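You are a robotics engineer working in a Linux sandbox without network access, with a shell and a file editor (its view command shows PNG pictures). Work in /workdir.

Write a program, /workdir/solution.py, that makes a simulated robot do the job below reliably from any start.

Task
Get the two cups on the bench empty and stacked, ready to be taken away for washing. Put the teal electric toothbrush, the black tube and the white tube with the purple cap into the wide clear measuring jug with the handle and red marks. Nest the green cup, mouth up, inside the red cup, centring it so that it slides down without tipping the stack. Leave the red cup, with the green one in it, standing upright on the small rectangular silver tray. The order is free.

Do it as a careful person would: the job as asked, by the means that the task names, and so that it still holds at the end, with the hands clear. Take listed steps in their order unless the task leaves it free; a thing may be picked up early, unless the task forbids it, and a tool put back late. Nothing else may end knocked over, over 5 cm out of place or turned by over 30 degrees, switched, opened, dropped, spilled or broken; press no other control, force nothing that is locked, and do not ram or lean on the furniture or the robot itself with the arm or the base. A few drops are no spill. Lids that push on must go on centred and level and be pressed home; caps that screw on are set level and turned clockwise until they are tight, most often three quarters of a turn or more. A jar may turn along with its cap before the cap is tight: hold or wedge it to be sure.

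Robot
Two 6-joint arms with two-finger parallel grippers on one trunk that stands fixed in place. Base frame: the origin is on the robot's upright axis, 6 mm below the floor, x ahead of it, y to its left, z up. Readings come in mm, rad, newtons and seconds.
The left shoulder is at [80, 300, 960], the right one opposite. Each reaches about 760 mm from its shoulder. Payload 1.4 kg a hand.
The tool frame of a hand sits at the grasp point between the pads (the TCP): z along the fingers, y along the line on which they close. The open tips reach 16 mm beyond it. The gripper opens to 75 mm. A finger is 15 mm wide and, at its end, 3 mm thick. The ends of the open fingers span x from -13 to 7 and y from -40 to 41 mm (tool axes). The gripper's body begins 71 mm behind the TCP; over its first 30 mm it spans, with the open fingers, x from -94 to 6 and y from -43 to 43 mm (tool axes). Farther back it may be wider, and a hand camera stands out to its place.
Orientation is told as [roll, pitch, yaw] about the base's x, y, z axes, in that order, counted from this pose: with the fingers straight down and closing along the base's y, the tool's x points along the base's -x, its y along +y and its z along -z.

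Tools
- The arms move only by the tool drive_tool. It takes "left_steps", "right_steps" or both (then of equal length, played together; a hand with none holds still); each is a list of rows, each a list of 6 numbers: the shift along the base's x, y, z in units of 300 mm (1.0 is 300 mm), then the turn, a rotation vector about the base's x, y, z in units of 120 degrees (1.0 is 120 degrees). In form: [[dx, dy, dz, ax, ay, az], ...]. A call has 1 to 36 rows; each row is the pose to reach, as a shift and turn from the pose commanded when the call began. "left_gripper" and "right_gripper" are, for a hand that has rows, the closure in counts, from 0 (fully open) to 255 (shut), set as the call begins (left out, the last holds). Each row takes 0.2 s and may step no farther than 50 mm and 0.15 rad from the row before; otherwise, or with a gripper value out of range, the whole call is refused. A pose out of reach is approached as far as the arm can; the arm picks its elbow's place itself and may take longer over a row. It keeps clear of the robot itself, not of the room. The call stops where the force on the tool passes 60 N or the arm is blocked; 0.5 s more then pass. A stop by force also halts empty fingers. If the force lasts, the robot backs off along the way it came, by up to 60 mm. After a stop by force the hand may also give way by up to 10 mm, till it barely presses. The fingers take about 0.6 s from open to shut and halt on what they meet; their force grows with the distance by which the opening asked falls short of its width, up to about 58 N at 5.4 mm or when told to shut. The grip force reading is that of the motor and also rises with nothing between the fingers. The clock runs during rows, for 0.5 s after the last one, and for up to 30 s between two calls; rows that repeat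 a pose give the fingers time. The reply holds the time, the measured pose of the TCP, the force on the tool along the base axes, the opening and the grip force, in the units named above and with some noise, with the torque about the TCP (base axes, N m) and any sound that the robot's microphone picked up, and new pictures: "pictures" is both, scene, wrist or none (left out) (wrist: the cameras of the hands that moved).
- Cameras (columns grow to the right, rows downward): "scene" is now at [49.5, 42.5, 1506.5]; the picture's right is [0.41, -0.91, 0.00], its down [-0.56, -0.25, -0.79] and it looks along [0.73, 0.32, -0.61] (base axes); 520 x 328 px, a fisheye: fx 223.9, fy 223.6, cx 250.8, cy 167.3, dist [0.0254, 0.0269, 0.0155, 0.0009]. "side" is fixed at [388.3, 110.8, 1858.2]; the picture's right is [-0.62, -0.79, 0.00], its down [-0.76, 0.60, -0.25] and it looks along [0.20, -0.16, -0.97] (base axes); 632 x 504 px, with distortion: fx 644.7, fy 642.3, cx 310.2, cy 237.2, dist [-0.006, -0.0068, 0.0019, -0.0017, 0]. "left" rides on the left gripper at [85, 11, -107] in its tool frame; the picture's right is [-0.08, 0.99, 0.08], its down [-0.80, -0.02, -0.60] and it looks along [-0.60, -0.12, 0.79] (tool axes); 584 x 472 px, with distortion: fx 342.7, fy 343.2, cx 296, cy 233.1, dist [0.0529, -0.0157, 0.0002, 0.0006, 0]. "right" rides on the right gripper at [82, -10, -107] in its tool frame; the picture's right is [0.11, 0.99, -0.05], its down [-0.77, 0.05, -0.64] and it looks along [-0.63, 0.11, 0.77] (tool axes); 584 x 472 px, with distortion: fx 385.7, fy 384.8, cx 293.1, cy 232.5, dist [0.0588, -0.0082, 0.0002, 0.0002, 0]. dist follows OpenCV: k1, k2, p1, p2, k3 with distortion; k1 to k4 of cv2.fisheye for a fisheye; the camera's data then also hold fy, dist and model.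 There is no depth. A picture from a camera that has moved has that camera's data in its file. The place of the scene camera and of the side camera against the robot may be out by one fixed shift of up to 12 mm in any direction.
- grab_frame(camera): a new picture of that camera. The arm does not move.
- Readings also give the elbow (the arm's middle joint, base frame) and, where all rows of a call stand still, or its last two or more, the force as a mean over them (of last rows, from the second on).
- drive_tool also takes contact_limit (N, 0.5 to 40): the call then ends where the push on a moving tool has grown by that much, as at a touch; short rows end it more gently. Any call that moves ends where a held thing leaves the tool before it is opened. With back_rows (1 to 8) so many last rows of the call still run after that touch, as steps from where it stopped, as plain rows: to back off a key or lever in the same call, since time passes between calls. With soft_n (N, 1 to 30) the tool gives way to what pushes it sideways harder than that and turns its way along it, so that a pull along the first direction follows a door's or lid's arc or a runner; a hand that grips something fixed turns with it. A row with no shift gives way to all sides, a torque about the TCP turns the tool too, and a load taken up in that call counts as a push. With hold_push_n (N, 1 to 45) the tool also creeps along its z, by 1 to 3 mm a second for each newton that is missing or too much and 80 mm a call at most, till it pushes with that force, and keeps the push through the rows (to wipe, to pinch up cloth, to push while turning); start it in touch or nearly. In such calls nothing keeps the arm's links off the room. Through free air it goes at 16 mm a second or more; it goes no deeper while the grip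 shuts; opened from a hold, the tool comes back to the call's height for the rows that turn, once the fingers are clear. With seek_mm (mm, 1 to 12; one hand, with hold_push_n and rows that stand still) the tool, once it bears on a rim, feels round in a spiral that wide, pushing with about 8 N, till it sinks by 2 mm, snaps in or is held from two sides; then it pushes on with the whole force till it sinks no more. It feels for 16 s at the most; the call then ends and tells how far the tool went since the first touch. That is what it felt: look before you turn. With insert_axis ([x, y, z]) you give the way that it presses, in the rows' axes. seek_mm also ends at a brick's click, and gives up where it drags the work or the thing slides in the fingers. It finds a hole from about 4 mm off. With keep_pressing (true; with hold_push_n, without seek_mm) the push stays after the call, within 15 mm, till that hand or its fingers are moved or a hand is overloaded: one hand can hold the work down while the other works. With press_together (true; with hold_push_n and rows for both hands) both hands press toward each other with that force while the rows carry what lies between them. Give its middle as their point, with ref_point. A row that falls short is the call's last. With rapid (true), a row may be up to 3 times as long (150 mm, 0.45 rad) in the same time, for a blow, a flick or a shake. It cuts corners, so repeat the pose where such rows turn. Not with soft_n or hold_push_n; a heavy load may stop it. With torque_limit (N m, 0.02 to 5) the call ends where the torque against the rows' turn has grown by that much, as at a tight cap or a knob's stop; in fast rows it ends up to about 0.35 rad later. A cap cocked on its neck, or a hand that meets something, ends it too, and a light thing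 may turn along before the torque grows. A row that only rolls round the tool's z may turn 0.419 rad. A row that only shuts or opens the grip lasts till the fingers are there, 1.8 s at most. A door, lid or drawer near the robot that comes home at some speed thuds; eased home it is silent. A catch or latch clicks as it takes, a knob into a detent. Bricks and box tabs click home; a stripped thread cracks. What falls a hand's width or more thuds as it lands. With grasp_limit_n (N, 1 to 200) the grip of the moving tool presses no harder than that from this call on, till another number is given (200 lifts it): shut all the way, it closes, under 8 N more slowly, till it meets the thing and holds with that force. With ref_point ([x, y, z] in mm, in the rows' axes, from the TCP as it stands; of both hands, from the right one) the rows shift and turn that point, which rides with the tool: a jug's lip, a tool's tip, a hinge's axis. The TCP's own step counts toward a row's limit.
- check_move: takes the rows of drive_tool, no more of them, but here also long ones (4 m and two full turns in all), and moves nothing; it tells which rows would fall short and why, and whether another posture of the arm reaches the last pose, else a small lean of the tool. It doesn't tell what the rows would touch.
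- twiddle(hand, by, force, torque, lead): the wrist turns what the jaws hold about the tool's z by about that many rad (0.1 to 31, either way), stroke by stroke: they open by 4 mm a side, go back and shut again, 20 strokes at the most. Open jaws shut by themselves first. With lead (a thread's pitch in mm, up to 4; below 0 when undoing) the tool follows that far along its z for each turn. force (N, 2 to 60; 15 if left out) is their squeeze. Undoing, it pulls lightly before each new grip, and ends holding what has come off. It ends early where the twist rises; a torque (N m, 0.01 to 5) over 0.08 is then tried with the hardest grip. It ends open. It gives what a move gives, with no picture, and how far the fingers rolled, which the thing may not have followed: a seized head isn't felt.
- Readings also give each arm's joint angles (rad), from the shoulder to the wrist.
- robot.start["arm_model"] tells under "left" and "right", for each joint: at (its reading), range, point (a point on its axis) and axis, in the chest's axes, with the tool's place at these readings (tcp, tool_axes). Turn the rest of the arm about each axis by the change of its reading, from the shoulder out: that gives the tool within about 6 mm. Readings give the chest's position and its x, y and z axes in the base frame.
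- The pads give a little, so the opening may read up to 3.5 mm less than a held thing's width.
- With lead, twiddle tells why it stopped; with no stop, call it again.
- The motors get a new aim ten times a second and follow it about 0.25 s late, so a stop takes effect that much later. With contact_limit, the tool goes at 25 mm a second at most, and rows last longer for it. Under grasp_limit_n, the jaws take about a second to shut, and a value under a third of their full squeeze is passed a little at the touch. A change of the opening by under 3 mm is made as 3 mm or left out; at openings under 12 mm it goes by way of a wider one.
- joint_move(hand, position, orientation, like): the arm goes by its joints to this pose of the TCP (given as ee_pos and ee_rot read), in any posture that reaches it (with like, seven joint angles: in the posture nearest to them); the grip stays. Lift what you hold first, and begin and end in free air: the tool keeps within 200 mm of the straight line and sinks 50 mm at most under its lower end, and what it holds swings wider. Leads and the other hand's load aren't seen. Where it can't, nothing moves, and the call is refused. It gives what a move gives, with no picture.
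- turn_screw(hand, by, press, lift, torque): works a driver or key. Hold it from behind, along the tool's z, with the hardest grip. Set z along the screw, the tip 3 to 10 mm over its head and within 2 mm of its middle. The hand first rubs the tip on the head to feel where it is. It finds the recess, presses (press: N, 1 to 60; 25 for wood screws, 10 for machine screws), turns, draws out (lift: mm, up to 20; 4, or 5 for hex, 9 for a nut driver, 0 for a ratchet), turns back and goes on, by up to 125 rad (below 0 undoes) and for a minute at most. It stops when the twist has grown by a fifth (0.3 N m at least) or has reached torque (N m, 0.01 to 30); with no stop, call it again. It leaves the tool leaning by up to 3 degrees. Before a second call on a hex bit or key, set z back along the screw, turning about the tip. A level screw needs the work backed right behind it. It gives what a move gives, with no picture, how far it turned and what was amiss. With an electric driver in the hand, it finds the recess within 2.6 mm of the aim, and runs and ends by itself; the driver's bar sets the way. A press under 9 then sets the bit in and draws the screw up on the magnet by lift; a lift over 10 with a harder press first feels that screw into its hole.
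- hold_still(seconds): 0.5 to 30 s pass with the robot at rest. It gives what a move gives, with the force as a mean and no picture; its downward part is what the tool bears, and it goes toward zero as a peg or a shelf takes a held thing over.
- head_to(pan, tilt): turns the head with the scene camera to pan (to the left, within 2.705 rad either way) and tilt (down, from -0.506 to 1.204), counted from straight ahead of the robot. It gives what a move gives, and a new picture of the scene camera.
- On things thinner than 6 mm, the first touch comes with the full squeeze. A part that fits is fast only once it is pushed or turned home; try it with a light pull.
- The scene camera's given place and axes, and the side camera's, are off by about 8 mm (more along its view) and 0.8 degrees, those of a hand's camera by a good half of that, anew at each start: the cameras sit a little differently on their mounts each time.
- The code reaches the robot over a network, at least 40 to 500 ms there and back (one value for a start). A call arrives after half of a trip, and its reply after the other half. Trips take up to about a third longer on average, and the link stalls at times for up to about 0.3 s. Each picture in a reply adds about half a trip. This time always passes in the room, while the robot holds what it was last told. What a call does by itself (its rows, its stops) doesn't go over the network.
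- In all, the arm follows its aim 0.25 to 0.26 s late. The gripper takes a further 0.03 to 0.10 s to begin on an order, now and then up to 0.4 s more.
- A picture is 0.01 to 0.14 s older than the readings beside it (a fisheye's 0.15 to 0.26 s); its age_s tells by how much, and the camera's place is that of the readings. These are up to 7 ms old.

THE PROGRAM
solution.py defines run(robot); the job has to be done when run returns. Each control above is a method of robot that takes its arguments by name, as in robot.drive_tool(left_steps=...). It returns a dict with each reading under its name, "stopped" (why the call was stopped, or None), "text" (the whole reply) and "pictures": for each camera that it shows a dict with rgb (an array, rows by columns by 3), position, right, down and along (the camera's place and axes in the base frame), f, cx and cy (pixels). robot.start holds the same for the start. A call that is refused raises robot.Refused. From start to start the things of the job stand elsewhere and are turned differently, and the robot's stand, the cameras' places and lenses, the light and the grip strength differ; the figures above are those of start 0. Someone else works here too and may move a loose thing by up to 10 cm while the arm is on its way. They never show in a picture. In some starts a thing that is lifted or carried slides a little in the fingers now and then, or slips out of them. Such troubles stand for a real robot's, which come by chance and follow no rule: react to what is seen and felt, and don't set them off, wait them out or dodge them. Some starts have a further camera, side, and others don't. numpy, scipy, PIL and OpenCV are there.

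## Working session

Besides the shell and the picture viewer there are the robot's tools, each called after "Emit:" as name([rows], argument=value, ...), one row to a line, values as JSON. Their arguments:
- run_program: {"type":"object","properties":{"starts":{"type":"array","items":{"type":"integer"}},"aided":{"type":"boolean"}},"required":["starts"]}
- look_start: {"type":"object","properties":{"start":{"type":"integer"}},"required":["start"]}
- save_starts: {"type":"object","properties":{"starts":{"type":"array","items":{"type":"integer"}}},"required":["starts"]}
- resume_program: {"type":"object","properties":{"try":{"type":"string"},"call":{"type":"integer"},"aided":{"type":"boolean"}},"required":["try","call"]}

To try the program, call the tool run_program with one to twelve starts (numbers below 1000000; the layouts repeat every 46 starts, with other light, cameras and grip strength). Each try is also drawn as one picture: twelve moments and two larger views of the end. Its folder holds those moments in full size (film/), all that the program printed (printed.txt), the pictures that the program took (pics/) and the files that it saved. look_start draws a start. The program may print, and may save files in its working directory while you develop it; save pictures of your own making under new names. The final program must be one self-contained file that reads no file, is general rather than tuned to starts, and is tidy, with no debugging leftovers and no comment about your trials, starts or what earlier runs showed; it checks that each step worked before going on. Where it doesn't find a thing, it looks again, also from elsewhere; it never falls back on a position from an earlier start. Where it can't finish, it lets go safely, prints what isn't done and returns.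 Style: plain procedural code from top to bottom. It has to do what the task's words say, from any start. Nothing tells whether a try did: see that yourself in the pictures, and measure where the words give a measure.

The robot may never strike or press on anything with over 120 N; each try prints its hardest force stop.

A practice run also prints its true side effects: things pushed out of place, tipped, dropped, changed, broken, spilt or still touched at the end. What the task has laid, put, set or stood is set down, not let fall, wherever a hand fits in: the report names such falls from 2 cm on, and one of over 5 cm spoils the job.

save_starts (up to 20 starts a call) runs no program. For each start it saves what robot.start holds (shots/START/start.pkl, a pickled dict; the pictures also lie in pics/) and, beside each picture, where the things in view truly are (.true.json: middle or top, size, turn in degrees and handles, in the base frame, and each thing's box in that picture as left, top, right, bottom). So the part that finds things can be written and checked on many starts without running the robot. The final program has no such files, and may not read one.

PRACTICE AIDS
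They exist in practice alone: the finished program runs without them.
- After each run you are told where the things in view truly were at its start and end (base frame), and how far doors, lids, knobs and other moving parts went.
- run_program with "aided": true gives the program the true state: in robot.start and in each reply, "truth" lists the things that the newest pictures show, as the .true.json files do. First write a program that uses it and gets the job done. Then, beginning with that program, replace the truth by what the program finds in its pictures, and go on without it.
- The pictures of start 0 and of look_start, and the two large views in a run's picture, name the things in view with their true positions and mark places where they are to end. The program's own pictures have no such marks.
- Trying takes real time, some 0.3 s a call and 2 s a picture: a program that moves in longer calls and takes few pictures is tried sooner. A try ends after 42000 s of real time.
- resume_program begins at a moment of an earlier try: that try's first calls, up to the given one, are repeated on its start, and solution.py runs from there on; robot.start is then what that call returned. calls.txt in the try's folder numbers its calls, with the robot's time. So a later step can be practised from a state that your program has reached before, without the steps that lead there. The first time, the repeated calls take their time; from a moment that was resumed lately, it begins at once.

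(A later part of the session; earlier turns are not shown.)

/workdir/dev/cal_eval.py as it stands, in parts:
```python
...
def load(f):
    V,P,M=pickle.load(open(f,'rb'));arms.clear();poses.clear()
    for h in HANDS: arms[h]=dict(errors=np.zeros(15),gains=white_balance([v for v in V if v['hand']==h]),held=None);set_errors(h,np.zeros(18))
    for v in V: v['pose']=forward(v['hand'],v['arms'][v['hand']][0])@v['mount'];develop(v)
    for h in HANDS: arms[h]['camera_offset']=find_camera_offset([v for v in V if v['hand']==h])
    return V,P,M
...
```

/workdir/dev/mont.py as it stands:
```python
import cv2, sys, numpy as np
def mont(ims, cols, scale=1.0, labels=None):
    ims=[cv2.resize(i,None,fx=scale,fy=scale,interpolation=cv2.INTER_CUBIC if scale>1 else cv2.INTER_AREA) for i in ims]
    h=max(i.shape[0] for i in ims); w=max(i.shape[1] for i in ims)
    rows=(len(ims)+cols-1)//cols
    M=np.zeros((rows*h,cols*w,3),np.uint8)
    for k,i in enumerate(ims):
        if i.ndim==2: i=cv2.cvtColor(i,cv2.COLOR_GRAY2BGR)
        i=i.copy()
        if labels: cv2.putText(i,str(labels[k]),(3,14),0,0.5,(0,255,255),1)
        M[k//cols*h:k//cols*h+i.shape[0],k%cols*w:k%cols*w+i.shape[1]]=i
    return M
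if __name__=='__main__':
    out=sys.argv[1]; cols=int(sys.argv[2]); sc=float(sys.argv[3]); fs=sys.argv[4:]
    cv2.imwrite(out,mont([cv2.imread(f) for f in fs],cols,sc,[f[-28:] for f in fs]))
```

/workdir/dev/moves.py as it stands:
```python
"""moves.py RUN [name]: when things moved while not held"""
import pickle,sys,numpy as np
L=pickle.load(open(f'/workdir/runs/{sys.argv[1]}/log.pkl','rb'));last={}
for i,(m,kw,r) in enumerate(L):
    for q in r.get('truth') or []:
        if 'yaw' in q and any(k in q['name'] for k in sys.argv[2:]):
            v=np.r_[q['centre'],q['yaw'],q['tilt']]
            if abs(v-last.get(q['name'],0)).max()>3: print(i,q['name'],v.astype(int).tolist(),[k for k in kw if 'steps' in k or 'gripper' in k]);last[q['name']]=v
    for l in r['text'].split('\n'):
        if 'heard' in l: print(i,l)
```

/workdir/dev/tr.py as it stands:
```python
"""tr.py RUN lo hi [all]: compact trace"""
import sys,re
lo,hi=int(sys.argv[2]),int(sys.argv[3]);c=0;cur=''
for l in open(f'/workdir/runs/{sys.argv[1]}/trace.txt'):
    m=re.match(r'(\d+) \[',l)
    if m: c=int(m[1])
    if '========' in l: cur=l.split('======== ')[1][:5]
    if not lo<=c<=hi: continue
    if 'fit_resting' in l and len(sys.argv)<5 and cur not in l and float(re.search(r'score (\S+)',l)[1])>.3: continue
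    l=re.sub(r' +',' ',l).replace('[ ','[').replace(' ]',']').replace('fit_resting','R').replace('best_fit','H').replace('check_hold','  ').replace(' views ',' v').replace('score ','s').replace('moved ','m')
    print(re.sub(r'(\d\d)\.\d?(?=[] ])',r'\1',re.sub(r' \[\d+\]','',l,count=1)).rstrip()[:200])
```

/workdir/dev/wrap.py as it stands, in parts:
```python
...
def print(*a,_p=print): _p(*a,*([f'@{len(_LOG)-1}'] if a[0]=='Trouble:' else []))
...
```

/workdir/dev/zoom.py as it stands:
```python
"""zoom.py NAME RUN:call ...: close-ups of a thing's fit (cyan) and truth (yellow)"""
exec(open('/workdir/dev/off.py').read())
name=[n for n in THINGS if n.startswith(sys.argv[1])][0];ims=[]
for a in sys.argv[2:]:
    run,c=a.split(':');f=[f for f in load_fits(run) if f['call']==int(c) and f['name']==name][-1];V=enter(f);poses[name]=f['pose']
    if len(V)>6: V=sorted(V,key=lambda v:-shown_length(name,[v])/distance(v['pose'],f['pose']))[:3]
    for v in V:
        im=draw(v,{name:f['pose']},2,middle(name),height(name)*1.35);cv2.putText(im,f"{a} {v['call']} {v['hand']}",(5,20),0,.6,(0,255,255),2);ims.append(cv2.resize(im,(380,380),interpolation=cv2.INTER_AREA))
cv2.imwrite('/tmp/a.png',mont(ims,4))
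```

Emit:
run_program(starts=[10,11,12,21,23,24,25,26], aided=true)

```text
start 10: the program ran to its end; ended at 1307 s after 410 calls; force stops 0; side effects: none; picture: runs/029_start10/film.png
truly, at the start (base frame, mm): electric toothbrush middle [538.0, -21.0, 937.0], turned 86.0 degrees; measuring jug middle [641.0, -313.0, 901.0], turned -103.0 degrees; face wash tube middle [674.0, -41.0, 928.0], turned 106.0 degrees; hair gel tube middle [499.0, -186.0, 891.0], turned 129.0 degrees; rinse mug middle [538.0, -21.0, 871.0], turned 86.0 degrees; red cup middle [674.0, -41.0, 876.0], turned 106.0 degrees; jewellery tray middle [636.0, 154.0, 836.0], turned 19.0 degrees; gold bangle middle [632.0, 315.0, 833.0], turned 87.0 degrees; nail polish cap middle [582.0, 257.0, 725.0], turned -85.0 degrees; nail polish cap middle [587.0, 304.0, 725.0], turned -98.0 degrees; nail polish cap middle [588.0, 343.0, 725.0], turned -95.0 degrees; nail polish cap middle [581.0, 217.0, 725.0], turned -88.0 degrees; silver locket middle [636.0, 395.0, 834.0], turned 87.0 degrees; wide middle drawer middle [578.0, -188.0, 725.0], slid to 38.7 (shut 0.0, open 240.0); nail polish cap middle [592.0, 384.0, 725.0], turned -103.0 degrees; polish drawer middle [605.0, 314.0, 707.0], slid to 41.8 (shut 0.0, open 240.0)
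truly, at the end (base frame, mm): electric toothbrush middle [653.0, -321.0, 936.0], turned 81.0 degrees; measuring jug middle [641.0, -313.0, 901.0], turned -103.0 degrees; face wash tube middle [621.0, -306.0, 927.0], turned 102.0 degrees; hair gel tube middle [654.0, -286.0, 895.0], turned 64.0 degrees; rinse mug middle [538.0, -21.0, 871.0], turned 86.0 degrees; red cup middle [534.0, -186.0, 876.0], turned 73.0 degrees; jewellery tray middle [636.0, 154.0, 836.0], turned 19.0 degrees; toothbrush head middle [660.0, -322.0, 1032.0], turned to 0.0 degrees (shut 0.0, open 360.0); gold bangle middle [632.0, 315.0, 833.0], turned 87.0 degrees; silver locket middle [636.0, 395.0, 834.0], turned 87.0 degrees; lipstick cap middle [728.0, -377.0, 880.0], turned -82.0 degrees; wide middle drawer middle [578.0, -188.0, 725.0], slid to 38.7 (shut 0.0, open 240.0); lipstick middle [728.0, -377.0, 862.0], turned -82.0 degrees; polish drawer middle [605.0, 314.0, 707.0], slid to 41.8 (shut 0.0, open 240.0)
truly, parts that move: wide middle drawer slides from 0 (shut) to 240 (open) mm: 38.7 at the start, 38.7 to 38.7 on the way, 38.7 at the end; polish drawer slides from 0 (shut) to 240 (open) mm: 41.8 at the start, 41.8 to 41.8 on the way, 41.8 at the end; toothbrush head turns from 0 (shut) to 360 (open) degrees: 0 at the start, 0 to 0 on the way, 0 at the end; toothbrush button slides from 0 (shut) to 3 (open) mm: -0 at the start, -0 to -0 on the way, -0 at the end; hair dryer switch turns from 0 (shut) to 50 (open) degrees: -0 at the start, -0 to -0 on the way, -0 at the end; wax heat dial turns from 0 (shut) to 140 (open) degrees: 0 at the start, 0 to 0 on the way, 0 at the end; cleaner start button slides from 0 (shut) to 3 (open) mm: -0 at the start, -0 to -0 on the way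, -0 at the end; roller heater switch turns from 0 (shut) to 50 (open) degrees: -0 at the start, -0 to -0 on the way, -0 at the end
Trouble: the black tube slipped out of the fingers @176
Trouble: the black tube doesn't go in @224
Trouble: not seen where expected: red cup @264
Trouble: not seen where expected: red cup @340
Trouble: the left arm finds no free way @375
Trouble: the left arm finds no free way @377
Not done: the red cup in the tray, the green cup in the red cup

start 11: the program ran to its end; ended at 904 s after 336 calls; force stops 0; side effects: none; picture: runs/029_start11/film.png
truly, at the start (base frame, mm): electric toothbrush middle [553.0, 41.0, 926.0], turned 100.0 degrees; measuring jug middle [671.0, -161.0, 890.0], turned 91.0 degrees; face wash tube middle [664.0, 18.0, 917.0], turned 80.0 degrees; hair gel tube middle [543.0, -143.0, 880.0], turned 33.0 degrees; rinse mug middle [553.0, 41.0, 860.0], turned 100.0 degrees; red cup middle [664.0, 18.0, 865.0], turned 80.0 degrees; jewellery tray middle [600.0, 219.0, 825.0], turned 163.0 degrees; gold bangle middle [612.0, 457.0, 822.0], turned 91.0 degrees; silver locket middle [611.0, 537.0, 823.0], turned 91.0 degrees; toothbrush head middle [561.0, 42.0, 1022.0], turned to 0.0 degrees (shut 0.0, open 360.0); polish drawer middle [627.0, 454.0, 695.0], slid to 0.0 (shut 0.0, open 240.0); wide middle drawer middle [633.0, -48.0, 714.0], slid to 0.0 (shut 0.0, open 240.0); roller drawer middle [641.0, -550.0, 695.0], slid to 0.0 (shut 0.0, open 240.0); water beaker middle [809.0, 326.0, 882.0], turned 91.0 degrees; lipstick cap middle [774.0, -124.0, 869.0], turned -124.0 degrees; lipstick middle [774.0, -124.0, 851.0], turned -124.0 degrees
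truly, at the end (base frame, mm): electric toothbrush middle [665.0, -155.0, 925.0], turned 95.0 degrees; measuring jug middle [671.0, -161.0, 890.0], turned 91.0 degrees; face wash tube middle [654.0, -197.0, 916.0], turned 120.0 degrees; hair gel tube middle [694.0, -174.0, 884.0], turned 87.0 degrees; rinse mug middle [605.0, 219.0, 869.0], turned 112.0 degrees; red cup middle [605.0, 219.0, 869.0], turned 149.0 degrees; jewellery tray middle [600.0, 219.0, 825.0], turned 163.0 degrees; toothbrush head middle [673.0, -154.0, 1021.0], turned to 0.0 degrees (shut 0.0, open 360.0); gold bangle middle [612.0, 457.0, 822.0], turned 91.0 degrees; silver locket middle [611.0, 537.0, 823.0], turned 91.0 degrees
truly, parts that move: toothbrush head turns from 0 (shut) to 360 (open) degrees: 0 at the start, 0 to 0 on the way, 0 at the end; polish drawer slides from 0 (shut) to 240 (open) mm: 0 at the start, 0 to 0 on the way, 0 at the end; wide middle drawer slides from 0 (shut) to 240 (open) mm: 0 at the start, 0 to 0 on the way, 0 at the end; roller drawer slides from 0 (shut) to 240 (open) mm: 0 at the start, 0 to 0 on the way, 0 at the end; toothbrush button slides from 0 (shut) to 3 (open) mm: -0 at the start, -0 to -0 on the way, -0 at the end; hair dryer switch turns from 0 (shut) to 50 (open) degrees: -0 at the start, -0 to -0 on the way, -0 at the end; wax heat dial turns from 0 (shut) to 140 (open) degrees: 0 at the start, 0 to 0 on the way, 0 at the end
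Done.

start 12: the program ran to its end; ended at 1070 s after 397 calls; force stops 0; side effects: none; picture: runs/029_start12/film.png
truly, at the start (base frame, mm): electric toothbrush middle [539.0, 30.0, 938.0], turned 101.0 degrees; measuring jug middle [566.0, -249.0, 902.0], turned -173.0 degrees; face wash tube middle [650.0, 14.0, 930.0], turned 73.0 degrees; hair gel tube middle [545.0, -89.0, 892.0], turned 92.0 degrees; rinse mug middle [539.0, 30.0, 872.0], turned 101.0 degrees; red cup middle [650.0, 14.0, 877.0], turned 73.0 degrees; jewellery tray middle [594.0, 156.0, 838.0], turned 6.0 degrees; gold bangle middle [623.0, 346.0, 835.0], turned 86.0 degrees; silver locket middle [628.0, 426.0, 836.0], turned 86.0 degrees; polish drawer middle [638.0, 342.0, 708.0], slid to 0.0 (shut 0.0, open 240.0); wide middle drawer middle [568.0, -157.0, 726.0], slid to 37.8 (shut 0.0, open 240.0); toothbrush head middle [547.0, 32.0, 1035.0], turned to 0.0 degrees (shut 0.0, open 360.0); brush drawer middle [638.0, 342.0, 558.0], slid to 0.0 (shut 0.0, open 240.0); water beaker middle [815.0, 297.0, 895.0], turned 86.0 degrees; lipstick cap middle [748.0, -288.0, 881.0], turned -94.0 degrees; lipstick middle [748.0, -288.0, 863.0], turned -94.0 degrees
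truly, at the end (base frame, mm): electric toothbrush middle [581.0, -320.0, 937.0], turned 41.0 degrees; measuring jug middle [576.0, -347.0, 902.0], turned -171.0 degrees; face wash tube middle [564.0, -350.0, 929.0], turned -43.0 degrees; hair gel tube middle [613.0, -347.0, 896.0], turned 84.0 degrees; rinse mug middle [594.0, 158.0, 881.0], turned 122.0 degrees; red cup middle [595.0, 158.0, 881.0], turned 121.0 degrees; jewellery tray middle [597.0, 160.0, 838.0], turned 5.0 degrees; toothbrush head middle [586.0, -325.0, 1034.0], turned to 0.0 degrees (shut 0.0, open 360.0); gold bangle middle [623.0, 346.0, 835.0], turned 86.0 degrees; silver locket middle [628.0, 426.0, 836.0], turned 86.0 degrees; lipstick cap middle [748.0, -288.0, 881.0], turned -94.0 degrees; wide middle drawer middle [568.0, -157.0, 726.0], slid to 37.8 (shut 0.0, open 240.0)
truly, parts that move: polish drawer slides from 0 (shut) to 240 (open) mm: 0 at the start, 0 to 0 on the way, 0 at the end; wide middle drawer slides from 0 (shut) to 240 (open) mm: 37.8 at the start, 37.8 to 37.8 on the way, 37.8 at the end; toothbrush head turns from 0 (shut) to 360 (open) degrees: 0 at the start, 0 to 0 on the way, 0 at the end; brush drawer slides from 0 (shut) to 240 (open) mm: 0 at the start, 0 to 0 on the way, 0 at the end; toothbrush button slides from 0 (shut) to 3 (open) mm: -0 at the start, -0 to -0 on the way, -0 at the end; roller drawer slides from 0 (shut) to 240 (open) mm: 26.8 at the start, 26.8 to 26.8 on the way, 26.8 at the end; hair dryer switch turns from 0 (shut) to 50 (open) degrees: -0 at the start, -0 to -0 on the way, -0 at the end
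Trouble: not seen where expected: jug @59
Done.

start 21: the program ran to its end; ended at 813 s after 321 calls; force stops 0; side effects: none; picture: runs/029_start21/film.png
truly, at the start (base frame, mm): electric toothbrush middle [529.0, -32.0, 928.0], turned 91.0 degrees; measuring jug middle [665.0, -304.0, 892.0], turned -174.0 degrees; face wash tube middle [639.0, -10.0, 919.0], turned 80.0 degrees; hair gel tube middle [604.0, -126.0, 882.0], turned -60.0 degrees; rinse mug middle [529.0, -32.0, 862.0], turned 91.0 degrees; red cup middle [639.0, -10.0, 867.0], turned 80.0 degrees; jewellery tray middle [623.0, 152.0, 827.0], turned -4.0 degrees; gold bangle middle [569.0, 430.0, 824.0], turned 94.0 degrees; silver locket middle [563.0, 510.0, 825.0], turned 94.0 degrees; polish drawer middle [584.0, 429.0, 697.0], slid to 0.0 (shut 0.0, open 240.0); toothbrush head middle [536.0, -32.0, 1024.0], turned to 0.0 degrees (shut 0.0, open 360.0); lipstick cap middle [731.0, -211.0, 871.0], turned -60.0 degrees; lipstick middle [731.0, -211.0, 853.0], turned -60.0 degrees; wide middle drawer middle [620.0, -73.0, 716.0], slid to 0.0 (shut 0.0, open 240.0); water beaker middle [774.0, 297.0, 884.0], turned 94.0 degrees; brush drawer middle [584.0, 429.0, 547.0], slid to 0.0 (shut 0.0, open 240.0)
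truly, at the end (base frame, mm): electric toothbrush middle [659.0, -320.0, 927.0], turned 40.0 degrees; measuring jug middle [665.0, -304.0, 892.0], turned -174.0 degrees; face wash tube middle [664.0, -285.0, 918.0], turned 9.0 degrees; hair gel tube middle [697.0, -308.0, 886.0], turned -119.0 degrees; rinse mug middle [627.0, 151.0, 871.0], turned 119.0 degrees; red cup middle [627.0, 151.0, 871.0], turned 85.0 degrees; jewellery tray middle [623.0, 152.0, 827.0], turned -4.0 degrees; toothbrush head middle [664.0, -326.0, 1023.0], turned to 0.0 degrees (shut 0.0, open 360.0); toothbrush button middle [671.0, -334.0, 918.0], slid to -0.0 (shut 0.0, open 3.0); gold bangle middle [569.0, 430.0, 824.0], turned 94.0 degrees; silver locket middle [563.0, 510.0, 825.0], turned 94.0 degrees; lipstick cap middle [731.0, -211.0, 871.0], turned -60.0 degrees; lipstick middle [731.0, -211.0, 853.0], turned -60.0 degrees
truly, parts that move: polish drawer slides from 0 (shut) to 240 (open) mm: 0 at the start, 0 to 0 on the way, 0 at the end; toothbrush head turns from 0 (shut) to 360 (open) degrees: 0 at the start, 0 to 0 on the way, 0 at the end; wide middle drawer slides from 0 (shut) to 240 (open) mm: 0 at the start, 0 to 0 on the way, 0 at the end; brush drawer slides from 0 (shut) to 240 (open) mm: 0 at the start, 0 to 0 on the way, 0 at the end; roller drawer slides from 0 (shut) to 240 (open) mm: 0 at the start, 0 to 0 on the way, 0 at the end; toothbrush button slides from 0 (shut) to 3 (open) mm: -0 at the start, -0 to -0 on the way, -0 at the end; hair dryer switch turns from 0 (shut) to 50 (open) degrees: -0 at the start, -0 to -0 on the way, -0 at the end; wax heat dial turns from 0 (shut) to 140 (open) degrees: 0 at the start, 0 to 0 on the way, 0 at the end
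Done.

start 23: the program ran to its end; ended at 979 s after 367 calls; force stops 0; side effects: none; picture: runs/029_start23/film.png
truly, at the start (base frame, mm): electric toothbrush middle [533.0, 119.0, 937.0], turned 105.0 degrees; measuring jug middle [628.0, -144.0, 901.0], turned 74.0 degrees; face wash tube middle [644.0, 100.0, 928.0], turned 80.0 degrees; hair gel tube middle [524.0, 11.0, 891.0], turned 3.0 degrees; rinse mug middle [533.0, 119.0, 871.0], turned 105.0 degrees; red cup middle [644.0, 100.0, 876.0], turned 80.0 degrees; jewellery tray middle [637.0, 216.0, 836.0], turned -164.0 degrees; gold bangle middle [552.0, 456.0, 833.0], turned 97.0 degrees; toothbrush head middle [541.0, 121.0, 1033.0], turned to 0.0 degrees (shut 0.0, open 360.0); silver locket middle [543.0, 535.0, 834.0], turned 97.0 degrees; polish drawer middle [568.0, 455.0, 707.0], slid to 0.0 (shut 0.0, open 240.0); water beaker middle [753.0, 419.0, 893.0], turned 97.0 degrees; wide middle drawer middle [626.0, -44.0, 725.0], slid to 0.0 (shut 0.0, open 240.0); brush drawer middle [568.0, 455.0, 557.0], slid to 0.0 (shut 0.0, open 240.0); roller drawer middle [686.0, -543.0, 707.0], slid to 0.0 (shut 0.0, open 240.0); red nail tips middle [824.0, -217.0, 842.0], turned -83.0 degrees
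truly, at the end (base frame, mm): electric toothbrush middle [612.0, -136.0, 936.0], turned 62.0 degrees; measuring jug middle [628.0, -144.0, 901.0], turned 74.0 degrees; face wash tube middle [613.0, -182.0, 927.0], turned 141.0 degrees; hair gel tube middle [647.0, -155.0, 895.0], turned -65.0 degrees; rinse mug middle [648.0, 220.0, 880.0], turned 156.0 degrees; red cup middle [647.0, 220.0, 880.0], turned 124.0 degrees; jewellery tray middle [642.0, 215.0, 836.0], turned -165.0 degrees; toothbrush head middle [618.0, -140.0, 1032.0], turned to 0.0 degrees (shut 0.0, open 360.0); gold bangle middle [552.0, 456.0, 833.0], turned 97.0 degrees; silver locket middle [543.0, 535.0, 834.0], turned 97.0 degrees
truly, parts that move: toothbrush head turns from 0 (shut) to 360 (open) degrees: 0 at the start, 0 to 0 on the way, 0 at the end; polish drawer slides from 0 (shut) to 240 (open) mm: 0 at the start, 0 to 0 on the way, 0 at the end; wide middle drawer slides from 0 (shut) to 240 (open) mm: 0 at the start, 0 to 0 on the way, 0 at the end; brush drawer slides from 0 (shut) to 240 (open) mm: 0 at the start, 0 to 0 on the way, 0 at the end; roller drawer slides from 0 (shut) to 240 (open) mm: 0 at the start, 0 to 0 on the way, 0 at the end; toothbrush button slides from 0 (shut) to 3 (open) mm: -0 at the start, -0 to -0 on the way, -0 at the end; hair dryer switch turns from 0 (shut) to 50 (open) degrees: -0 at the start, -0 to -0 on the way, -0 at the end; wax heat dial turns from 0 (shut) to 140 (open) degrees: 0 at the start, 0 to 0 on the way, 0 at the end
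Done.

start 24: the program ran to its end; ended at 899 s after 320 calls; force stops 0; side effects: none; picture: runs/029_start24/film.png
truly, at the start (base frame, mm): electric toothbrush middle [518.0, -48.0, 926.0], turned 88.0 degrees; measuring jug middle [603.0, -367.0, 890.0], turned -47.0 degrees; face wash tube middle [653.0, -80.0, 917.0], turned 90.0 degrees; hair gel tube middle [514.0, -131.0, 880.0], turned 3.0 degrees; rinse mug middle [518.0, -48.0, 860.0], turned 88.0 degrees; red cup middle [653.0, -80.0, 865.0], turned 90.0 degrees; jewellery tray middle [532.0, 108.0, 825.0], turned -17.0 degrees; gold bangle middle [590.0, 340.0, 822.0], turned 89.0 degrees; polish drawer middle [605.0, 337.0, 695.0], slid to 0.0 (shut 0.0, open 240.0); toothbrush button middle [536.0, -49.0, 917.0], slid to -0.0 (shut 0.0, open 3.0); wide middle drawer middle [594.0, -166.0, 714.0], slid to 0.0 (shut 0.0, open 240.0); lipstick cap middle [707.0, -339.0, 869.0], turned -76.0 degrees; toothbrush head middle [526.0, -48.0, 1022.0], turned to 0.0 degrees (shut 0.0, open 360.0); lipstick middle [707.0, -339.0, 851.0], turned -76.0 degrees; red nail tips middle [766.0, -364.0, 831.0], turned -91.0 degrees; wax tin middle [772.0, -232.0, 850.0], turned -75.0 degrees
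truly, at the end (base frame, mm): electric toothbrush middle [584.0, -333.0, 925.0], turned 55.0 degrees; measuring jug middle [603.0, -367.0, 890.0], turned -47.0 degrees; face wash tube middle [572.0, -372.0, 916.0], turned 124.0 degrees; hair gel tube middle [613.0, -361.0, 884.0], turned -82.0 degrees; rinse mug middle [536.0, 107.0, 869.0], turned 101.0 degrees; red cup middle [536.0, 107.0, 869.0], turned 100.0 degrees; jewellery tray middle [533.0, 110.0, 825.0], turned -17.0 degrees; toothbrush head middle [590.0, -337.0, 1021.0], turned to 0.0 degrees (shut 0.0, open 360.0); toothbrush button middle [598.0, -343.0, 916.0], slid to -0.0 (shut 0.0, open 3.0); gold bangle middle [590.0, 340.0, 822.0], turned 89.0 degrees; silver locket middle [591.0, 420.0, 823.0], turned 89.0 degrees; lipstick cap middle [707.0, -339.0, 869.0], turned -76.0 degrees; lipstick middle [707.0, -339.0, 851.0], turned -76.0 degrees
truly, parts that move: polish drawer slides from 0 (shut) to 240 (open) mm: 0 at the start, 0 to 0 on the way, 0 at the end; toothbrush button slides from 0 (shut) to 3 (open) mm: -0 at the start, -0 to -0 on the way, -0 at the end; wide middle drawer slides from 0 (shut) to 240 (open) mm: 0 at the start, 0 to 0 on the way, 0 at the end; toothbrush head turns from 0 (shut) to 360 (open) degrees: 0 at the start, 0 to 0 on the way, 0 at the end; hair dryer switch turns from 0 (shut) to 50 (open) degrees: -0 at the start, -0 to -0 on the way, -0 at the end
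Done.

start 25: the program ran to its end; ended at 1066 s after 429 calls; force stops 0; side effects: none; picture: runs/029_start25/film.png
truly, at the start (base frame, mm): electric toothbrush middle [533.0, 30.0, 925.0], turned 104.0 degrees; measuring jug middle [574.0, -280.0, 889.0], turned 0.0 degrees; face wash tube middle [641.0, -34.0, 917.0], turned 105.0 degrees; hair gel tube middle [511.0, -133.0, 879.0], turned 31.0 degrees; rinse mug middle [533.0, 30.0, 859.0], turned 104.0 degrees; red cup middle [641.0, -34.0, 864.0], turned 105.0 degrees; jewellery tray middle [662.0, 176.0, 825.0], turned -105.0 degrees; gold bangle middle [625.0, 343.0, 822.0], turned 87.0 degrees; polish drawer middle [614.0, 341.0, 695.0], slid to 25.3 (shut 0.0, open 240.0); toothbrush head middle [541.0, 32.0, 1022.0], turned to 0.0 degrees (shut 0.0, open 360.0); wide middle drawer middle [614.0, -163.0, 713.0], slid to 0.0 (shut 0.0, open 240.0); lipstick cap middle [703.0, -261.0, 868.0], turned -88.0 degrees; lipstick middle [703.0, -261.0, 850.0], turned -88.0 degrees; brush drawer middle [640.0, 339.0, 545.0], slid to 0.0 (shut 0.0, open 240.0); water beaker middle [817.0, 282.0, 882.0], turned 87.0 degrees; blue face cloth middle [639.0, 674.0, 820.0], its own corners [[759.0, 570.0, 820.0], [745.0, 787.0, 820.0], [525.0, 774.0, 820.0], [539.0, 557.0, 823.0]], 100% lying open
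truly, at the end (base frame, mm): electric toothbrush middle [551.0, -305.0, 924.0], turned 123.0 degrees; measuring jug middle [574.0, -280.0, 889.0], turned 0.0 degrees; face wash tube middle [542.0, -266.0, 916.0], turned 48.0 degrees; hair gel tube middle [580.0, -282.0, 884.0], turned 79.0 degrees; rinse mug middle [666.0, 164.0, 868.0], turned 132.0 degrees; red cup middle [665.0, 165.0, 868.0], turned 132.0 degrees; jewellery tray middle [665.0, 175.0, 825.0], turned -105.0 degrees; toothbrush head middle [558.0, -301.0, 1021.0], turned to 0.0 degrees (shut 0.0, open 360.0); gold bangle middle [625.0, 343.0, 822.0], turned 87.0 degrees; silver locket middle [628.0, 422.0, 823.0], turned 87.0 degrees; lipstick cap middle [703.0, -261.0, 868.0], turned -88.0 degrees; lipstick middle [703.0, -261.0, 850.0], turned -88.0 degrees
truly, parts that move: polish drawer slides from 0 (shut) to 240 (open) mm: 25.3 at the start, 25.3 to 25.3 on the way, 25.3 at the end; toothbrush head turns from 0 (shut) to 360 (open) degrees: 0 at the start, 0 to 0 on the way, 0 at the end; wide middle drawer slides from 0 (shut) to 240 (open) mm: 0 at the start, 0 to 0 on the way, 0 at the end; brush drawer slides from 0 (shut) to 240 (open) mm: 0 at the start, 0 to 0 on the way, 0 at the end; toothbrush button slides from 0 (shut) to 3 (open) mm: -0 at the start, -0 to -0 on the way, -0 at the end; hair dryer switch turns from 0 (shut) to 50 (open) degrees: -0 at the start, -0 to -0 on the way, -0 at the end; cleaner start button slides from 0 (shut) to 3 (open) mm: -0 at the start, -0 to -0 on the way, -0 at the end; roller drawer slides from 0 (shut) to 240 (open) mm: 47.5 at the start, 47.5 to 47.5 on the way, 47.5 at the end
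Trouble: not seen where expected: red cup @245
Trouble: the green cup doesn't go in @350
Done.

start 26: the program ran to its end; ended at 799 s after 265 calls; force stops 0; side effects: none; picture: runs/029_start26/film.png
truly, at the start (base frame, mm): electric toothbrush middle [531.0, 117.0, 919.0], turned 96.0 degrees; measuring jug middle [686.0, -149.0, 883.0], turned 91.0 degrees; face wash tube middle [676.0, 65.0, 910.0], turned 104.0 degrees; hair gel tube middle [503.0, -31.0, 873.0], turned -130.0 degrees; rinse mug middle [531.0, 117.0, 853.0], turned 96.0 degrees; red cup middle [676.0, 65.0, 858.0], turned 104.0 degrees; jewellery tray middle [620.0, 230.0, 818.0], turned -75.0 degrees; gold bangle middle [570.0, 450.0, 815.0], turned 94.0 degrees; toothbrush head middle [539.0, 118.0, 1015.0], turned to 0.0 degrees (shut 0.0, open 360.0); polish drawer middle [553.0, 446.0, 689.0], slid to 32.6 (shut 0.0, open 240.0); silver locket middle [564.0, 529.0, 816.0], turned 94.0 degrees; hair roller middle [611.0, -494.0, 682.0], turned -80.0 degrees; wide middle drawer middle [589.0, -55.0, 707.0], slid to 35.2 (shut 0.0, open 240.0); hair roller middle [607.0, -544.0, 682.0], turned -86.0 degrees; red nail tips middle [775.0, -283.0, 824.0], turned -112.0 degrees; water beaker middle [769.0, 408.0, 875.0], turned 94.0 degrees
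truly, at the end (base frame, mm): electric toothbrush middle [667.0, -148.0, 918.0], turned 70.0 degrees; measuring jug middle [686.0, -150.0, 883.0], turned 91.0 degrees; face wash tube middle [678.0, -190.0, 909.0], turned 156.0 degrees; hair gel tube middle [706.0, -158.0, 877.0], turned -73.0 degrees; rinse mug middle [531.0, 117.0, 853.0], turned 96.0 degrees; red cup middle [682.0, 63.0, 858.0], turned 113.0 degrees; jewellery tray middle [620.0, 230.0, 818.0], turned -75.0 degrees; toothbrush head middle [675.0, -151.0, 1014.0], turned to 0.0 degrees (shut 0.0, open 360.0); gold bangle middle [570.0, 450.0, 815.0], turned 94.0 degrees; toothbrush button middle [684.0, -154.0, 909.0], slid to -0.0 (shut 0.0, open 3.0); silver locket middle [564.0, 529.0, 816.0], turned 94.0 degrees
truly, parts that move: toothbrush head turns from 0 (shut) to 360 (open) degrees: 0 at the start, 0 to 0 on the way, 0 at the end; polish drawer slides from 0 (shut) to 240 (open) mm: 32.6 at the start, 32.6 to 32.6 on the way, 32.6 at the end; wide middle drawer slides from 0 (shut) to 240 (open) mm: 35.2 at the start, 35.2 to 35.2 on the way, 35.2 at the end; roller drawer slides from 0 (shut) to 240 (open) mm: 41.9 at the start, 41.9 to 41.9 on the way, 41.9 at the end; toothbrush button slides from 0 (shut) to 3 (open) mm: -0 at the start, -0 to -0 on the way, -0 at the end; hair dryer switch turns from 0 (shut) to 50 (open) degrees: -0 at the start, -0 to -0 on the way, -0 at the end; wax heat dial turns from 0 (shut) to 140 (open) degrees: 0 at the start, 0 to 0 on the way, 0 at the end; roller heater switch turns from 0 (shut) to 50 (open) degrees: -0 at the start, -0 to -0 on the way, -0 at the end
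Trouble: the left arm finds no free way @218
Trouble: the left arm finds no free way @220
Trouble: the left arm finds no free way @222
Trouble: the left arm finds no free way @224
Trouble: the left arm finds no free way @226
Trouble: the left arm finds no free way @228
Not done: the red cup in the tray, the green cup in the red cup
```

```bash
cd /workdir && (ls runs | grep ^029_ | sort -r | xargs -P2 -n1 python3 dev/replay.py > /tmp/replay.txt 2>&1 &); python3 dev/tr.py 029_start26 190 240 | cut -c1-140; echo; python3 dev/tr.py 029_start10 150 400 | grep -v "False gap" | cut -c1-140
```

```text
190 set_fingers right 66 -> 65 F 0.3
194 R black [676 -189 907] tilt 0.0 err [-0. 1.6 1.] ttilt 0 dyaw 0 s0.47 m6.9 v2
194 plan_move ======== red cup left cost 8.3 width 7 [697 89 896] h-41 p60 stop None
195 set_fingers left 29 -> 28 F 0.1
198 R red c [674 63 854] tilt 0.0 err [-0.4 -0.3 -1.] ttilt 0 s0.53 m0.5 v1
205 R red c [674 64 854] tilt 0.0 err [-0.3 0.8 -1.5] ttilt 0 s0.57 m1.5 v3
210 R red c [673 65 855] tilt 0.0 err [-0.9 1.2 0.4] ttilt 0 s0.57 m2.0 v2
212 set_fingers left 0 -> 7.0 F 43.6
215 H red c [674 67 882] tilt 1.1 err [-0.7 1.7 1.9] ttilt 1 s0.54 m2.5 v2
215    False gap 7.0 hold [25 26 90] h-41 p60
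Trouble: the left arm finds no free way @218
Trouble: the left arm finds no free way @220
Trouble: the left arm finds no free way @222
Trouble: the left arm finds no free way @224
Trouble: the left arm finds no free way @226
Trouble: the left arm finds no free way @228
236 glide left miss [2. 0.3 7.5] [-0.1 -0.7 0.] lead [0. -0.3 -0.6 -0.5 -0. 0.1] F [1.0, -0.5, -0.5]
237 set_fingers left 16 -> 15 F 0.0

152 H tooth [647 -320 941] tilt 3.2 err [-4.7 1.1 2.9] ttilt 0 s0.25 m8.4 v2
154 set_fingers right 16 -> 15 F 0.1
158 R tooth [651 -321 932] tilt 0.0 err [-1.9 0.9 0.4] ttilt 0 s0.62 m3.0 v2
158 plan_move ======== black tube right cost 4.9 width 55 [674 -41 1006] h16 p80 stop None
166 R black [670 -41 925] tilt 0.0 err [-5.3 0.3 1.4] ttilt 0 dyaw -4 s0.54 m3.9 v3
169 R black [668 -42 924] tilt 0.0 err [-7.1 -0.7 0.3] ttilt 0 dyaw -7 s0.58 m2.4 v2
175 set_fingers right 0 -> 55 F 17.9
176 STOP stopped in row 24 (right hand): the held thing left the tool; the commanded pose is now the measured one ['left_ft_force: [-0.5, 0.
Trouble: the black tube slipped out of the fingers @176
177 set_fingers right 23 -> 23 F 0.1
190 R black [672 -39 927] tilt 0.0 err [-1.8 -0.6 3.3] ttilt 0 dyaw -3 s0.58 m12 v6
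190 plan_move ======== black tube right cost 3.9 width 55 [672 -39 1007] h48 p95 stop None
198 R black [673 -37 926] tilt 0.0 err [-0.9 1.3 2.2] ttilt 0 dyaw -0 s0.46 m2.3 v3
201 R black [672 -36 927] tilt 0.0 err [-2.2 2.8 3.1] ttilt 0 dyaw -2 s0.38 m2.1 v2
204 set_fingers right 0 -> 56 F 18.9
207 H black [672 -32 1035] tilt 1.4 err [-2.2 5.7 5.2] ttilt 1 dyaw -2 s0.52 m5.5 v2
215 H black [617 -310 1091] tilt 0.6 err [-2.1 2.7 3.1] ttilt 1 dyaw -1 s0.62 m3.7 v3
215    True gap 56 hold [0.3 0.5 176] h-91 p96
220 H black [620 -308 1080] tilt 0.4 err [-2.4 1.2 2.1] ttilt 1 dyaw -1 s0.57 m0.8 v2
221 glide right miss [-1.2 -0.1 25] [-0.4 -4.4 -0.2] lead [-0. -0.3 -0.3 -1.1 -0. 0.1] F [-0.7, 0.4, 2.8]
221 settle right miss [-1.2 -0.1 25] [-0.4 -4.4 -0.2] lead [-0. -0.3 -0.3 -1.1 -0. 0.1] F [-0.7, 0.4, 2.8]
223 H black [625 -309 1049] tilt 4.5 err [-2.4 1.3 1.2] ttilt 5 dyaw -1 s0.48 m0.6 v2
Trouble: the black tube doesn't go in @224
234 H black [621 -308 1091] tilt 1.5 err [-1.2 1.4 1.9] ttilt 2 dyaw -2 s0.59 m1.9 v3
234    True gap 56 hold [-0.4 0.8 176] h-90 p96
238 H black [621 -305 1082] tilt 0.3 err [-1.1 1.1 3.2] ttilt 0 dyaw -3 s0.58 m1.2 v2
241 H black [621 -306 1026] tilt 0.3 err [-0.3 0.7 2.7] ttilt 0 dyaw -1 s0.47 m1.3 v2
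245 H black [621 -306 936] tilt 0.7 err [-0.2 0.7 4.2] ttilt 0 dyaw -2 s0.35 m2.4 v2
247 set_fingers right 66 -> 65 F 0.1
251 R black [621 -305 925] tilt 0.0 err [-0.8 1.3 2.1] ttilt 0 dyaw 0 s0.58 m2.8 v2
251 plan_move ======== red cup left cost 14 width 9 [650 -65 910] h-55 p65 stop None
252 set_fingers left 31 -> 30 F 0.0
255 R red c [676 -39 872] tilt 0.0 err [1.1 2.5 0.2] ttilt 0 s0.63 m3.5 v1
261 R red c [674 -41 873] tilt 0.0 err [-1.4 0.8 0.9] ttilt 0 s0.63 m3.3 v3
264 R red c [693 -48 874] tilt 0.0 err [-5.2 3.9 1.6] ttilt 0 s0.60 m20 v2
Trouble: not seen where expected: red cup @264
265 set_fingers left 40 -> 39 F 0.1
280 R red c [700 -52 874] tilt 0.0 err [-1.3 0.5 1.6] ttilt 0 s0.67 m6.3 v6
280 plan_move ======== red cup right cost 16 width 7 [706 -86 915] h9 p60 stop [545 -120]
281 set_fingers right 29 -> 28 F 0.1
284 R red c [700 -53 874] tilt 0.0 err [-0.6 -0.9 1.6] ttilt 0 s0.61 m1.6 v1
290 R red c [699 -52 874] tilt 0.0 err [-1.9 0.2 2.] ttilt 0 s0.60 m0.8 v3
294 R red c [698 -52 875] tilt 0.0 err [-3. -0. 2.6] ttilt 0 s0.51 m1.2 v2
299 set_fingers right 0 -> 7.2 F 40.1
300 settle right miss [1.1 0.9 1.9] [0. -0.3 0.1] lead [0. -0.5 -0.3 -1.1 0. 0.] F [-1.3, -0.8, -2.4]
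302 H red c [700 -50 899] tilt 0.8 err [-2.8 -0.4 3.5] ttilt 1 s0.48 m3.9 v2
310 H red c [550 -114 902] tilt 3.8 err [-2.3 -0.1 2.7] ttilt 3 s0.51 m8.8 v3
310    True gap 6.5 hold [6.5 -35 92] h13 p57
316 H red c [545 -121 892] tilt 1.3 err [-4.8 -0.3 3.5] ttilt 1 s0.47 m0.7 v2
320 H red c [548 -121 888] tilt 5.1 err [-5.5 0. 4.7] ttilt 3 s0.45 m7.5 v2
323 H red c [548 -122 878] tilt 4.1 err [-5.5 -0.6 3.5] ttilt 3 s0.46 m6.6 v2
324 glide right miss [4. 1.3 9.4] [0.5 -1.4 -0.2] lead [0. -0.4 -0.3 -1. 0.2 0.1] F [-0.8, 0.3, 4.4]
325 set_fingers right 14 -> 14 F 0.1
329 R red c [556 -124 875] tilt 0.0 err [-2.8 -1.2 2.6] ttilt 0 s0.51 m8.3 v2
329 plan_move ======== red cup left cost 5.0 width 6 [525 -142 917] h-55 p50 stop None
330 set_fingers left 28 -> 28 F 0.0
333 R red c [557 -122 875] tilt 0.0 err [-1.6 0. 2.7] ttilt 0 s0.69 m1.7 v1
340 R red c [565 -135 865] tilt 0.0 err [29 47 -7.4] ttilt 0 s0.19 m17 v3
Trouble: not seen where expected: red cup @340
341 set_fingers left 37 -> 37 F 0.0
354 R red c [534 -181 874] tilt 0.0 err [-0.8 1. 2.] ttilt 0 s0.62 m6.4 v6
354 plan_move ======== red cup left cost 7.4 width 7 [506 -202 915] h-55 p60 stop None
355 set_fingers left 29 -> 28 F 0.1
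358 R red c [535 -181 874] tilt 0.0 err [-0.3 1.5 2.] ttilt 0 s0.67 m0.7 v1
364 R red c [535 -181 874] tilt 0.0 err [0. 1.9 2.3] ttilt 0 s0.64 m1.3 v3
367 R red c [535 -180 875] tilt 0.0 err [-0.1 2. 3.5] ttilt 0 s0.60 m1.2 v2
369 set_fingers left 0 -> 8.6 F 33.6
370 settle left miss [1.1 -0. -4.1] [-0.4 0.3 -0.2] lead [0. -0.5 -0.3 -1.1 0. 0.] F [1.6, -0.6, -2.5]
372 H red c [536 -181 896] tilt 0.8 err [-2. 0.9 5.3] ttilt 0 s0.64 m0.8 v2
Trouble: the left arm finds no free way @375
Trouble: the left arm finds no free way @377
382 set_fingers left 18 -> 17 F 0.2
```

```bash
cd /workdir && python3 dev/moves.py 029_start10 "red cup" mug | head -20; python3 dev/moves.py 029_start25 "red cup" | head -5;  python3 dev/tr.py 029_start25 228 250 | cut -c1-140; python3 - <<'E'
import pickle
L=pickle.load(open('/workdir/runs/029_start10/log.pkl','rb'))
for i in [*range(253,263),*range(331,339)]:
    m,kw,r=L[i];print(i,m,{k:len(v) for k,v in kw.items() if 'steps' in k},r.get('left_ee_pos'),r.get('right_ee_pos'),[t['centre'] for t in r['truth'] if t['name']=='red cup'])
E
while pgrep -f replay.py >/dev/null; do sleep 5; done;  python3 dev/zoom.py black 029_start10:166 029_start10:169 029_start10:201
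```

```text
0 rinse mug [538, -21, 871, 86, 0] []
0 red cup [674, -41, 876, 106, 0] []
176 heard: thud
262 red cup [697, -51, 876, 107, 0] ['left_steps']
299 red cup [702, -50, 876, 108, 1] ['right_steps', 'right_gripper']
300 red cup [702, -49, 900, 108, 1] ['right_steps']
305 red cup [552, -113, 904, 136, 3] ['right_steps']
311 red cup [549, -120, 904, 84, 1] ['right_steps']
312 red cup [549, -120, 897, 84, 1] ['right_steps']
313 red cup [547, -121, 891, 84, 1] ['right_steps']
317 red cup [554, -120, 891, 86, 4] ['right_steps']
318 red cup [553, -121, 887, 86, 3] ['right_steps']
321 red cup [552, -121, 878, 86, 3] ['right_steps']
324 red cup [558, -119, 879, 86, 5] ['right_steps']
325 red cup [560, -118, 876, 82, 0] ['right_steps', 'right_gripper']
326 red cup [558, -122, 876, 77, 0] ['right_steps']
335 red cup [534, -182, 876, 76, 0] ['left_steps']
370 red cup [537, -181, 895, 76, 0] ['left_steps']
380 red cup [537, -182, 899, 76, 1] ['left_steps']
381 red cup [536, -183, 879, 75, 1] ['left_steps']
0 red cup [641, -34, 864, 105, 0] []
207 red cup [639, -33, 865, 109, 1] ['right_steps', 'right_gripper']
208 red cup [646, -31, 890, 105, 6] ['right_steps']
213 red cup [550, -67, 894, 105, 1] ['right_steps']
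219 red cup [548, -68, 887, 107, 1] ['right_steps']
230 H red c [544 -68 866] tilt 1.2 err [-3.5 3.3 2.1] ttilt 1 s0.61 m0.9 v2
230    False gap 5.8 hold [2.9 -37 90] h11 p44
232 set_fingers right 15 -> 14 F 0.1
236 R red c [547 -71 862] tilt 0.0 err [-1.6 1.1 1.7] ttilt 0 s0.71 m4.7 v2
236 plan_move ======== red cup left cost 4.0 width 6 [519 -93 905] h-46 p50 stop None
237 set_fingers left 28 -> 27 F 0.1
240 R red c [547 -69 862] tilt 0.0 err [-1.5 3.4 1.5] ttilt 0 s0.67 m2.4 v1
245 R red c [554 -75 862] tilt 0.0 err [25 73 1.8] ttilt 0 s0.10 m8.5 v3
Trouble: not seen where expected: red cup @245
246 set_fingers left 36 -> 36 F 0.0
253 drive_tool {'right_steps': 36} [465.3, -165.7, 1099.9] [536.7, -315.5, 996.5] [[674.0, -41.0, 876.0]]
254 drive_tool {'right_steps': 28} [465.3, -165.7, 1099.8] [480.4, -294.1, 987.8] [[674.0, -41.0, 876.0]]
255 grab_frame {} None None [[674.0, -41.0, 876.0]]
256 drive_tool {'left_steps': 33} [616.9, -22.2, 944.5] [480.4, -294.1, 987.8] [[674.0, -41.0, 876.0]]
257 grab_frame {} None None [[674.0, -41.0, 876.0]]
258 grab_frame {} None None [[674.0, -41.0, 876.0]]
259 drive_tool {'right_steps': 36} [616.9, -22.2, 944.5] [427.7, -189.0, 1219.4] [[674.0, -41.0, 876.0]]
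260 drive_tool {'right_steps': 13} [616.9, -22.2, 944.5] [400.8, -184.3, 1271.8] [[674.0, -41.0, 876.0]]
261 grab_frame {} None None [[674.0, -41.0, 876.0]]
262 drive_tool {'left_steps': 14} [633.0, -44.4, 935.3] [400.8, -184.3, 1271.8] [[697.0, -51.0, 876.0]]
331 drive_tool {'right_steps': 36} [314.4, -22.7, 1205.3] [393.5, -290.0, 1007.6] [[558.0, -122.0, 876.0]]
332 drive_tool {'right_steps': 3} [314.4, -22.7, 1205.3] [392.9, -290.9, 1007.5] [[558.0, -122.0, 876.0]]
333 grab_frame {} None None [[558.0, -122.0, 876.0]]
334 drive_tool {'left_steps': 36} [488.6, -107.5, 976.3] [392.9, -290.9, 1007.5] [[558.0, -122.0, 876.0]]
335 drive_tool {'left_steps': 8} [499.8, -110.2, 966.4] [392.9, -290.9, 1007.5] [[534.0, -182.0, 876.0]]
336 grab_frame {} None None [[534.0, -182.0, 876.0]]
337 grab_frame {} None None [[534.0, -182.0, 876.0]]
338 drive_tool {'right_steps': 36} [499.8, -110.2, 966.4] [451.8, -257.6, 1063.8] [[534.0, -182.0, 876.0]]
```

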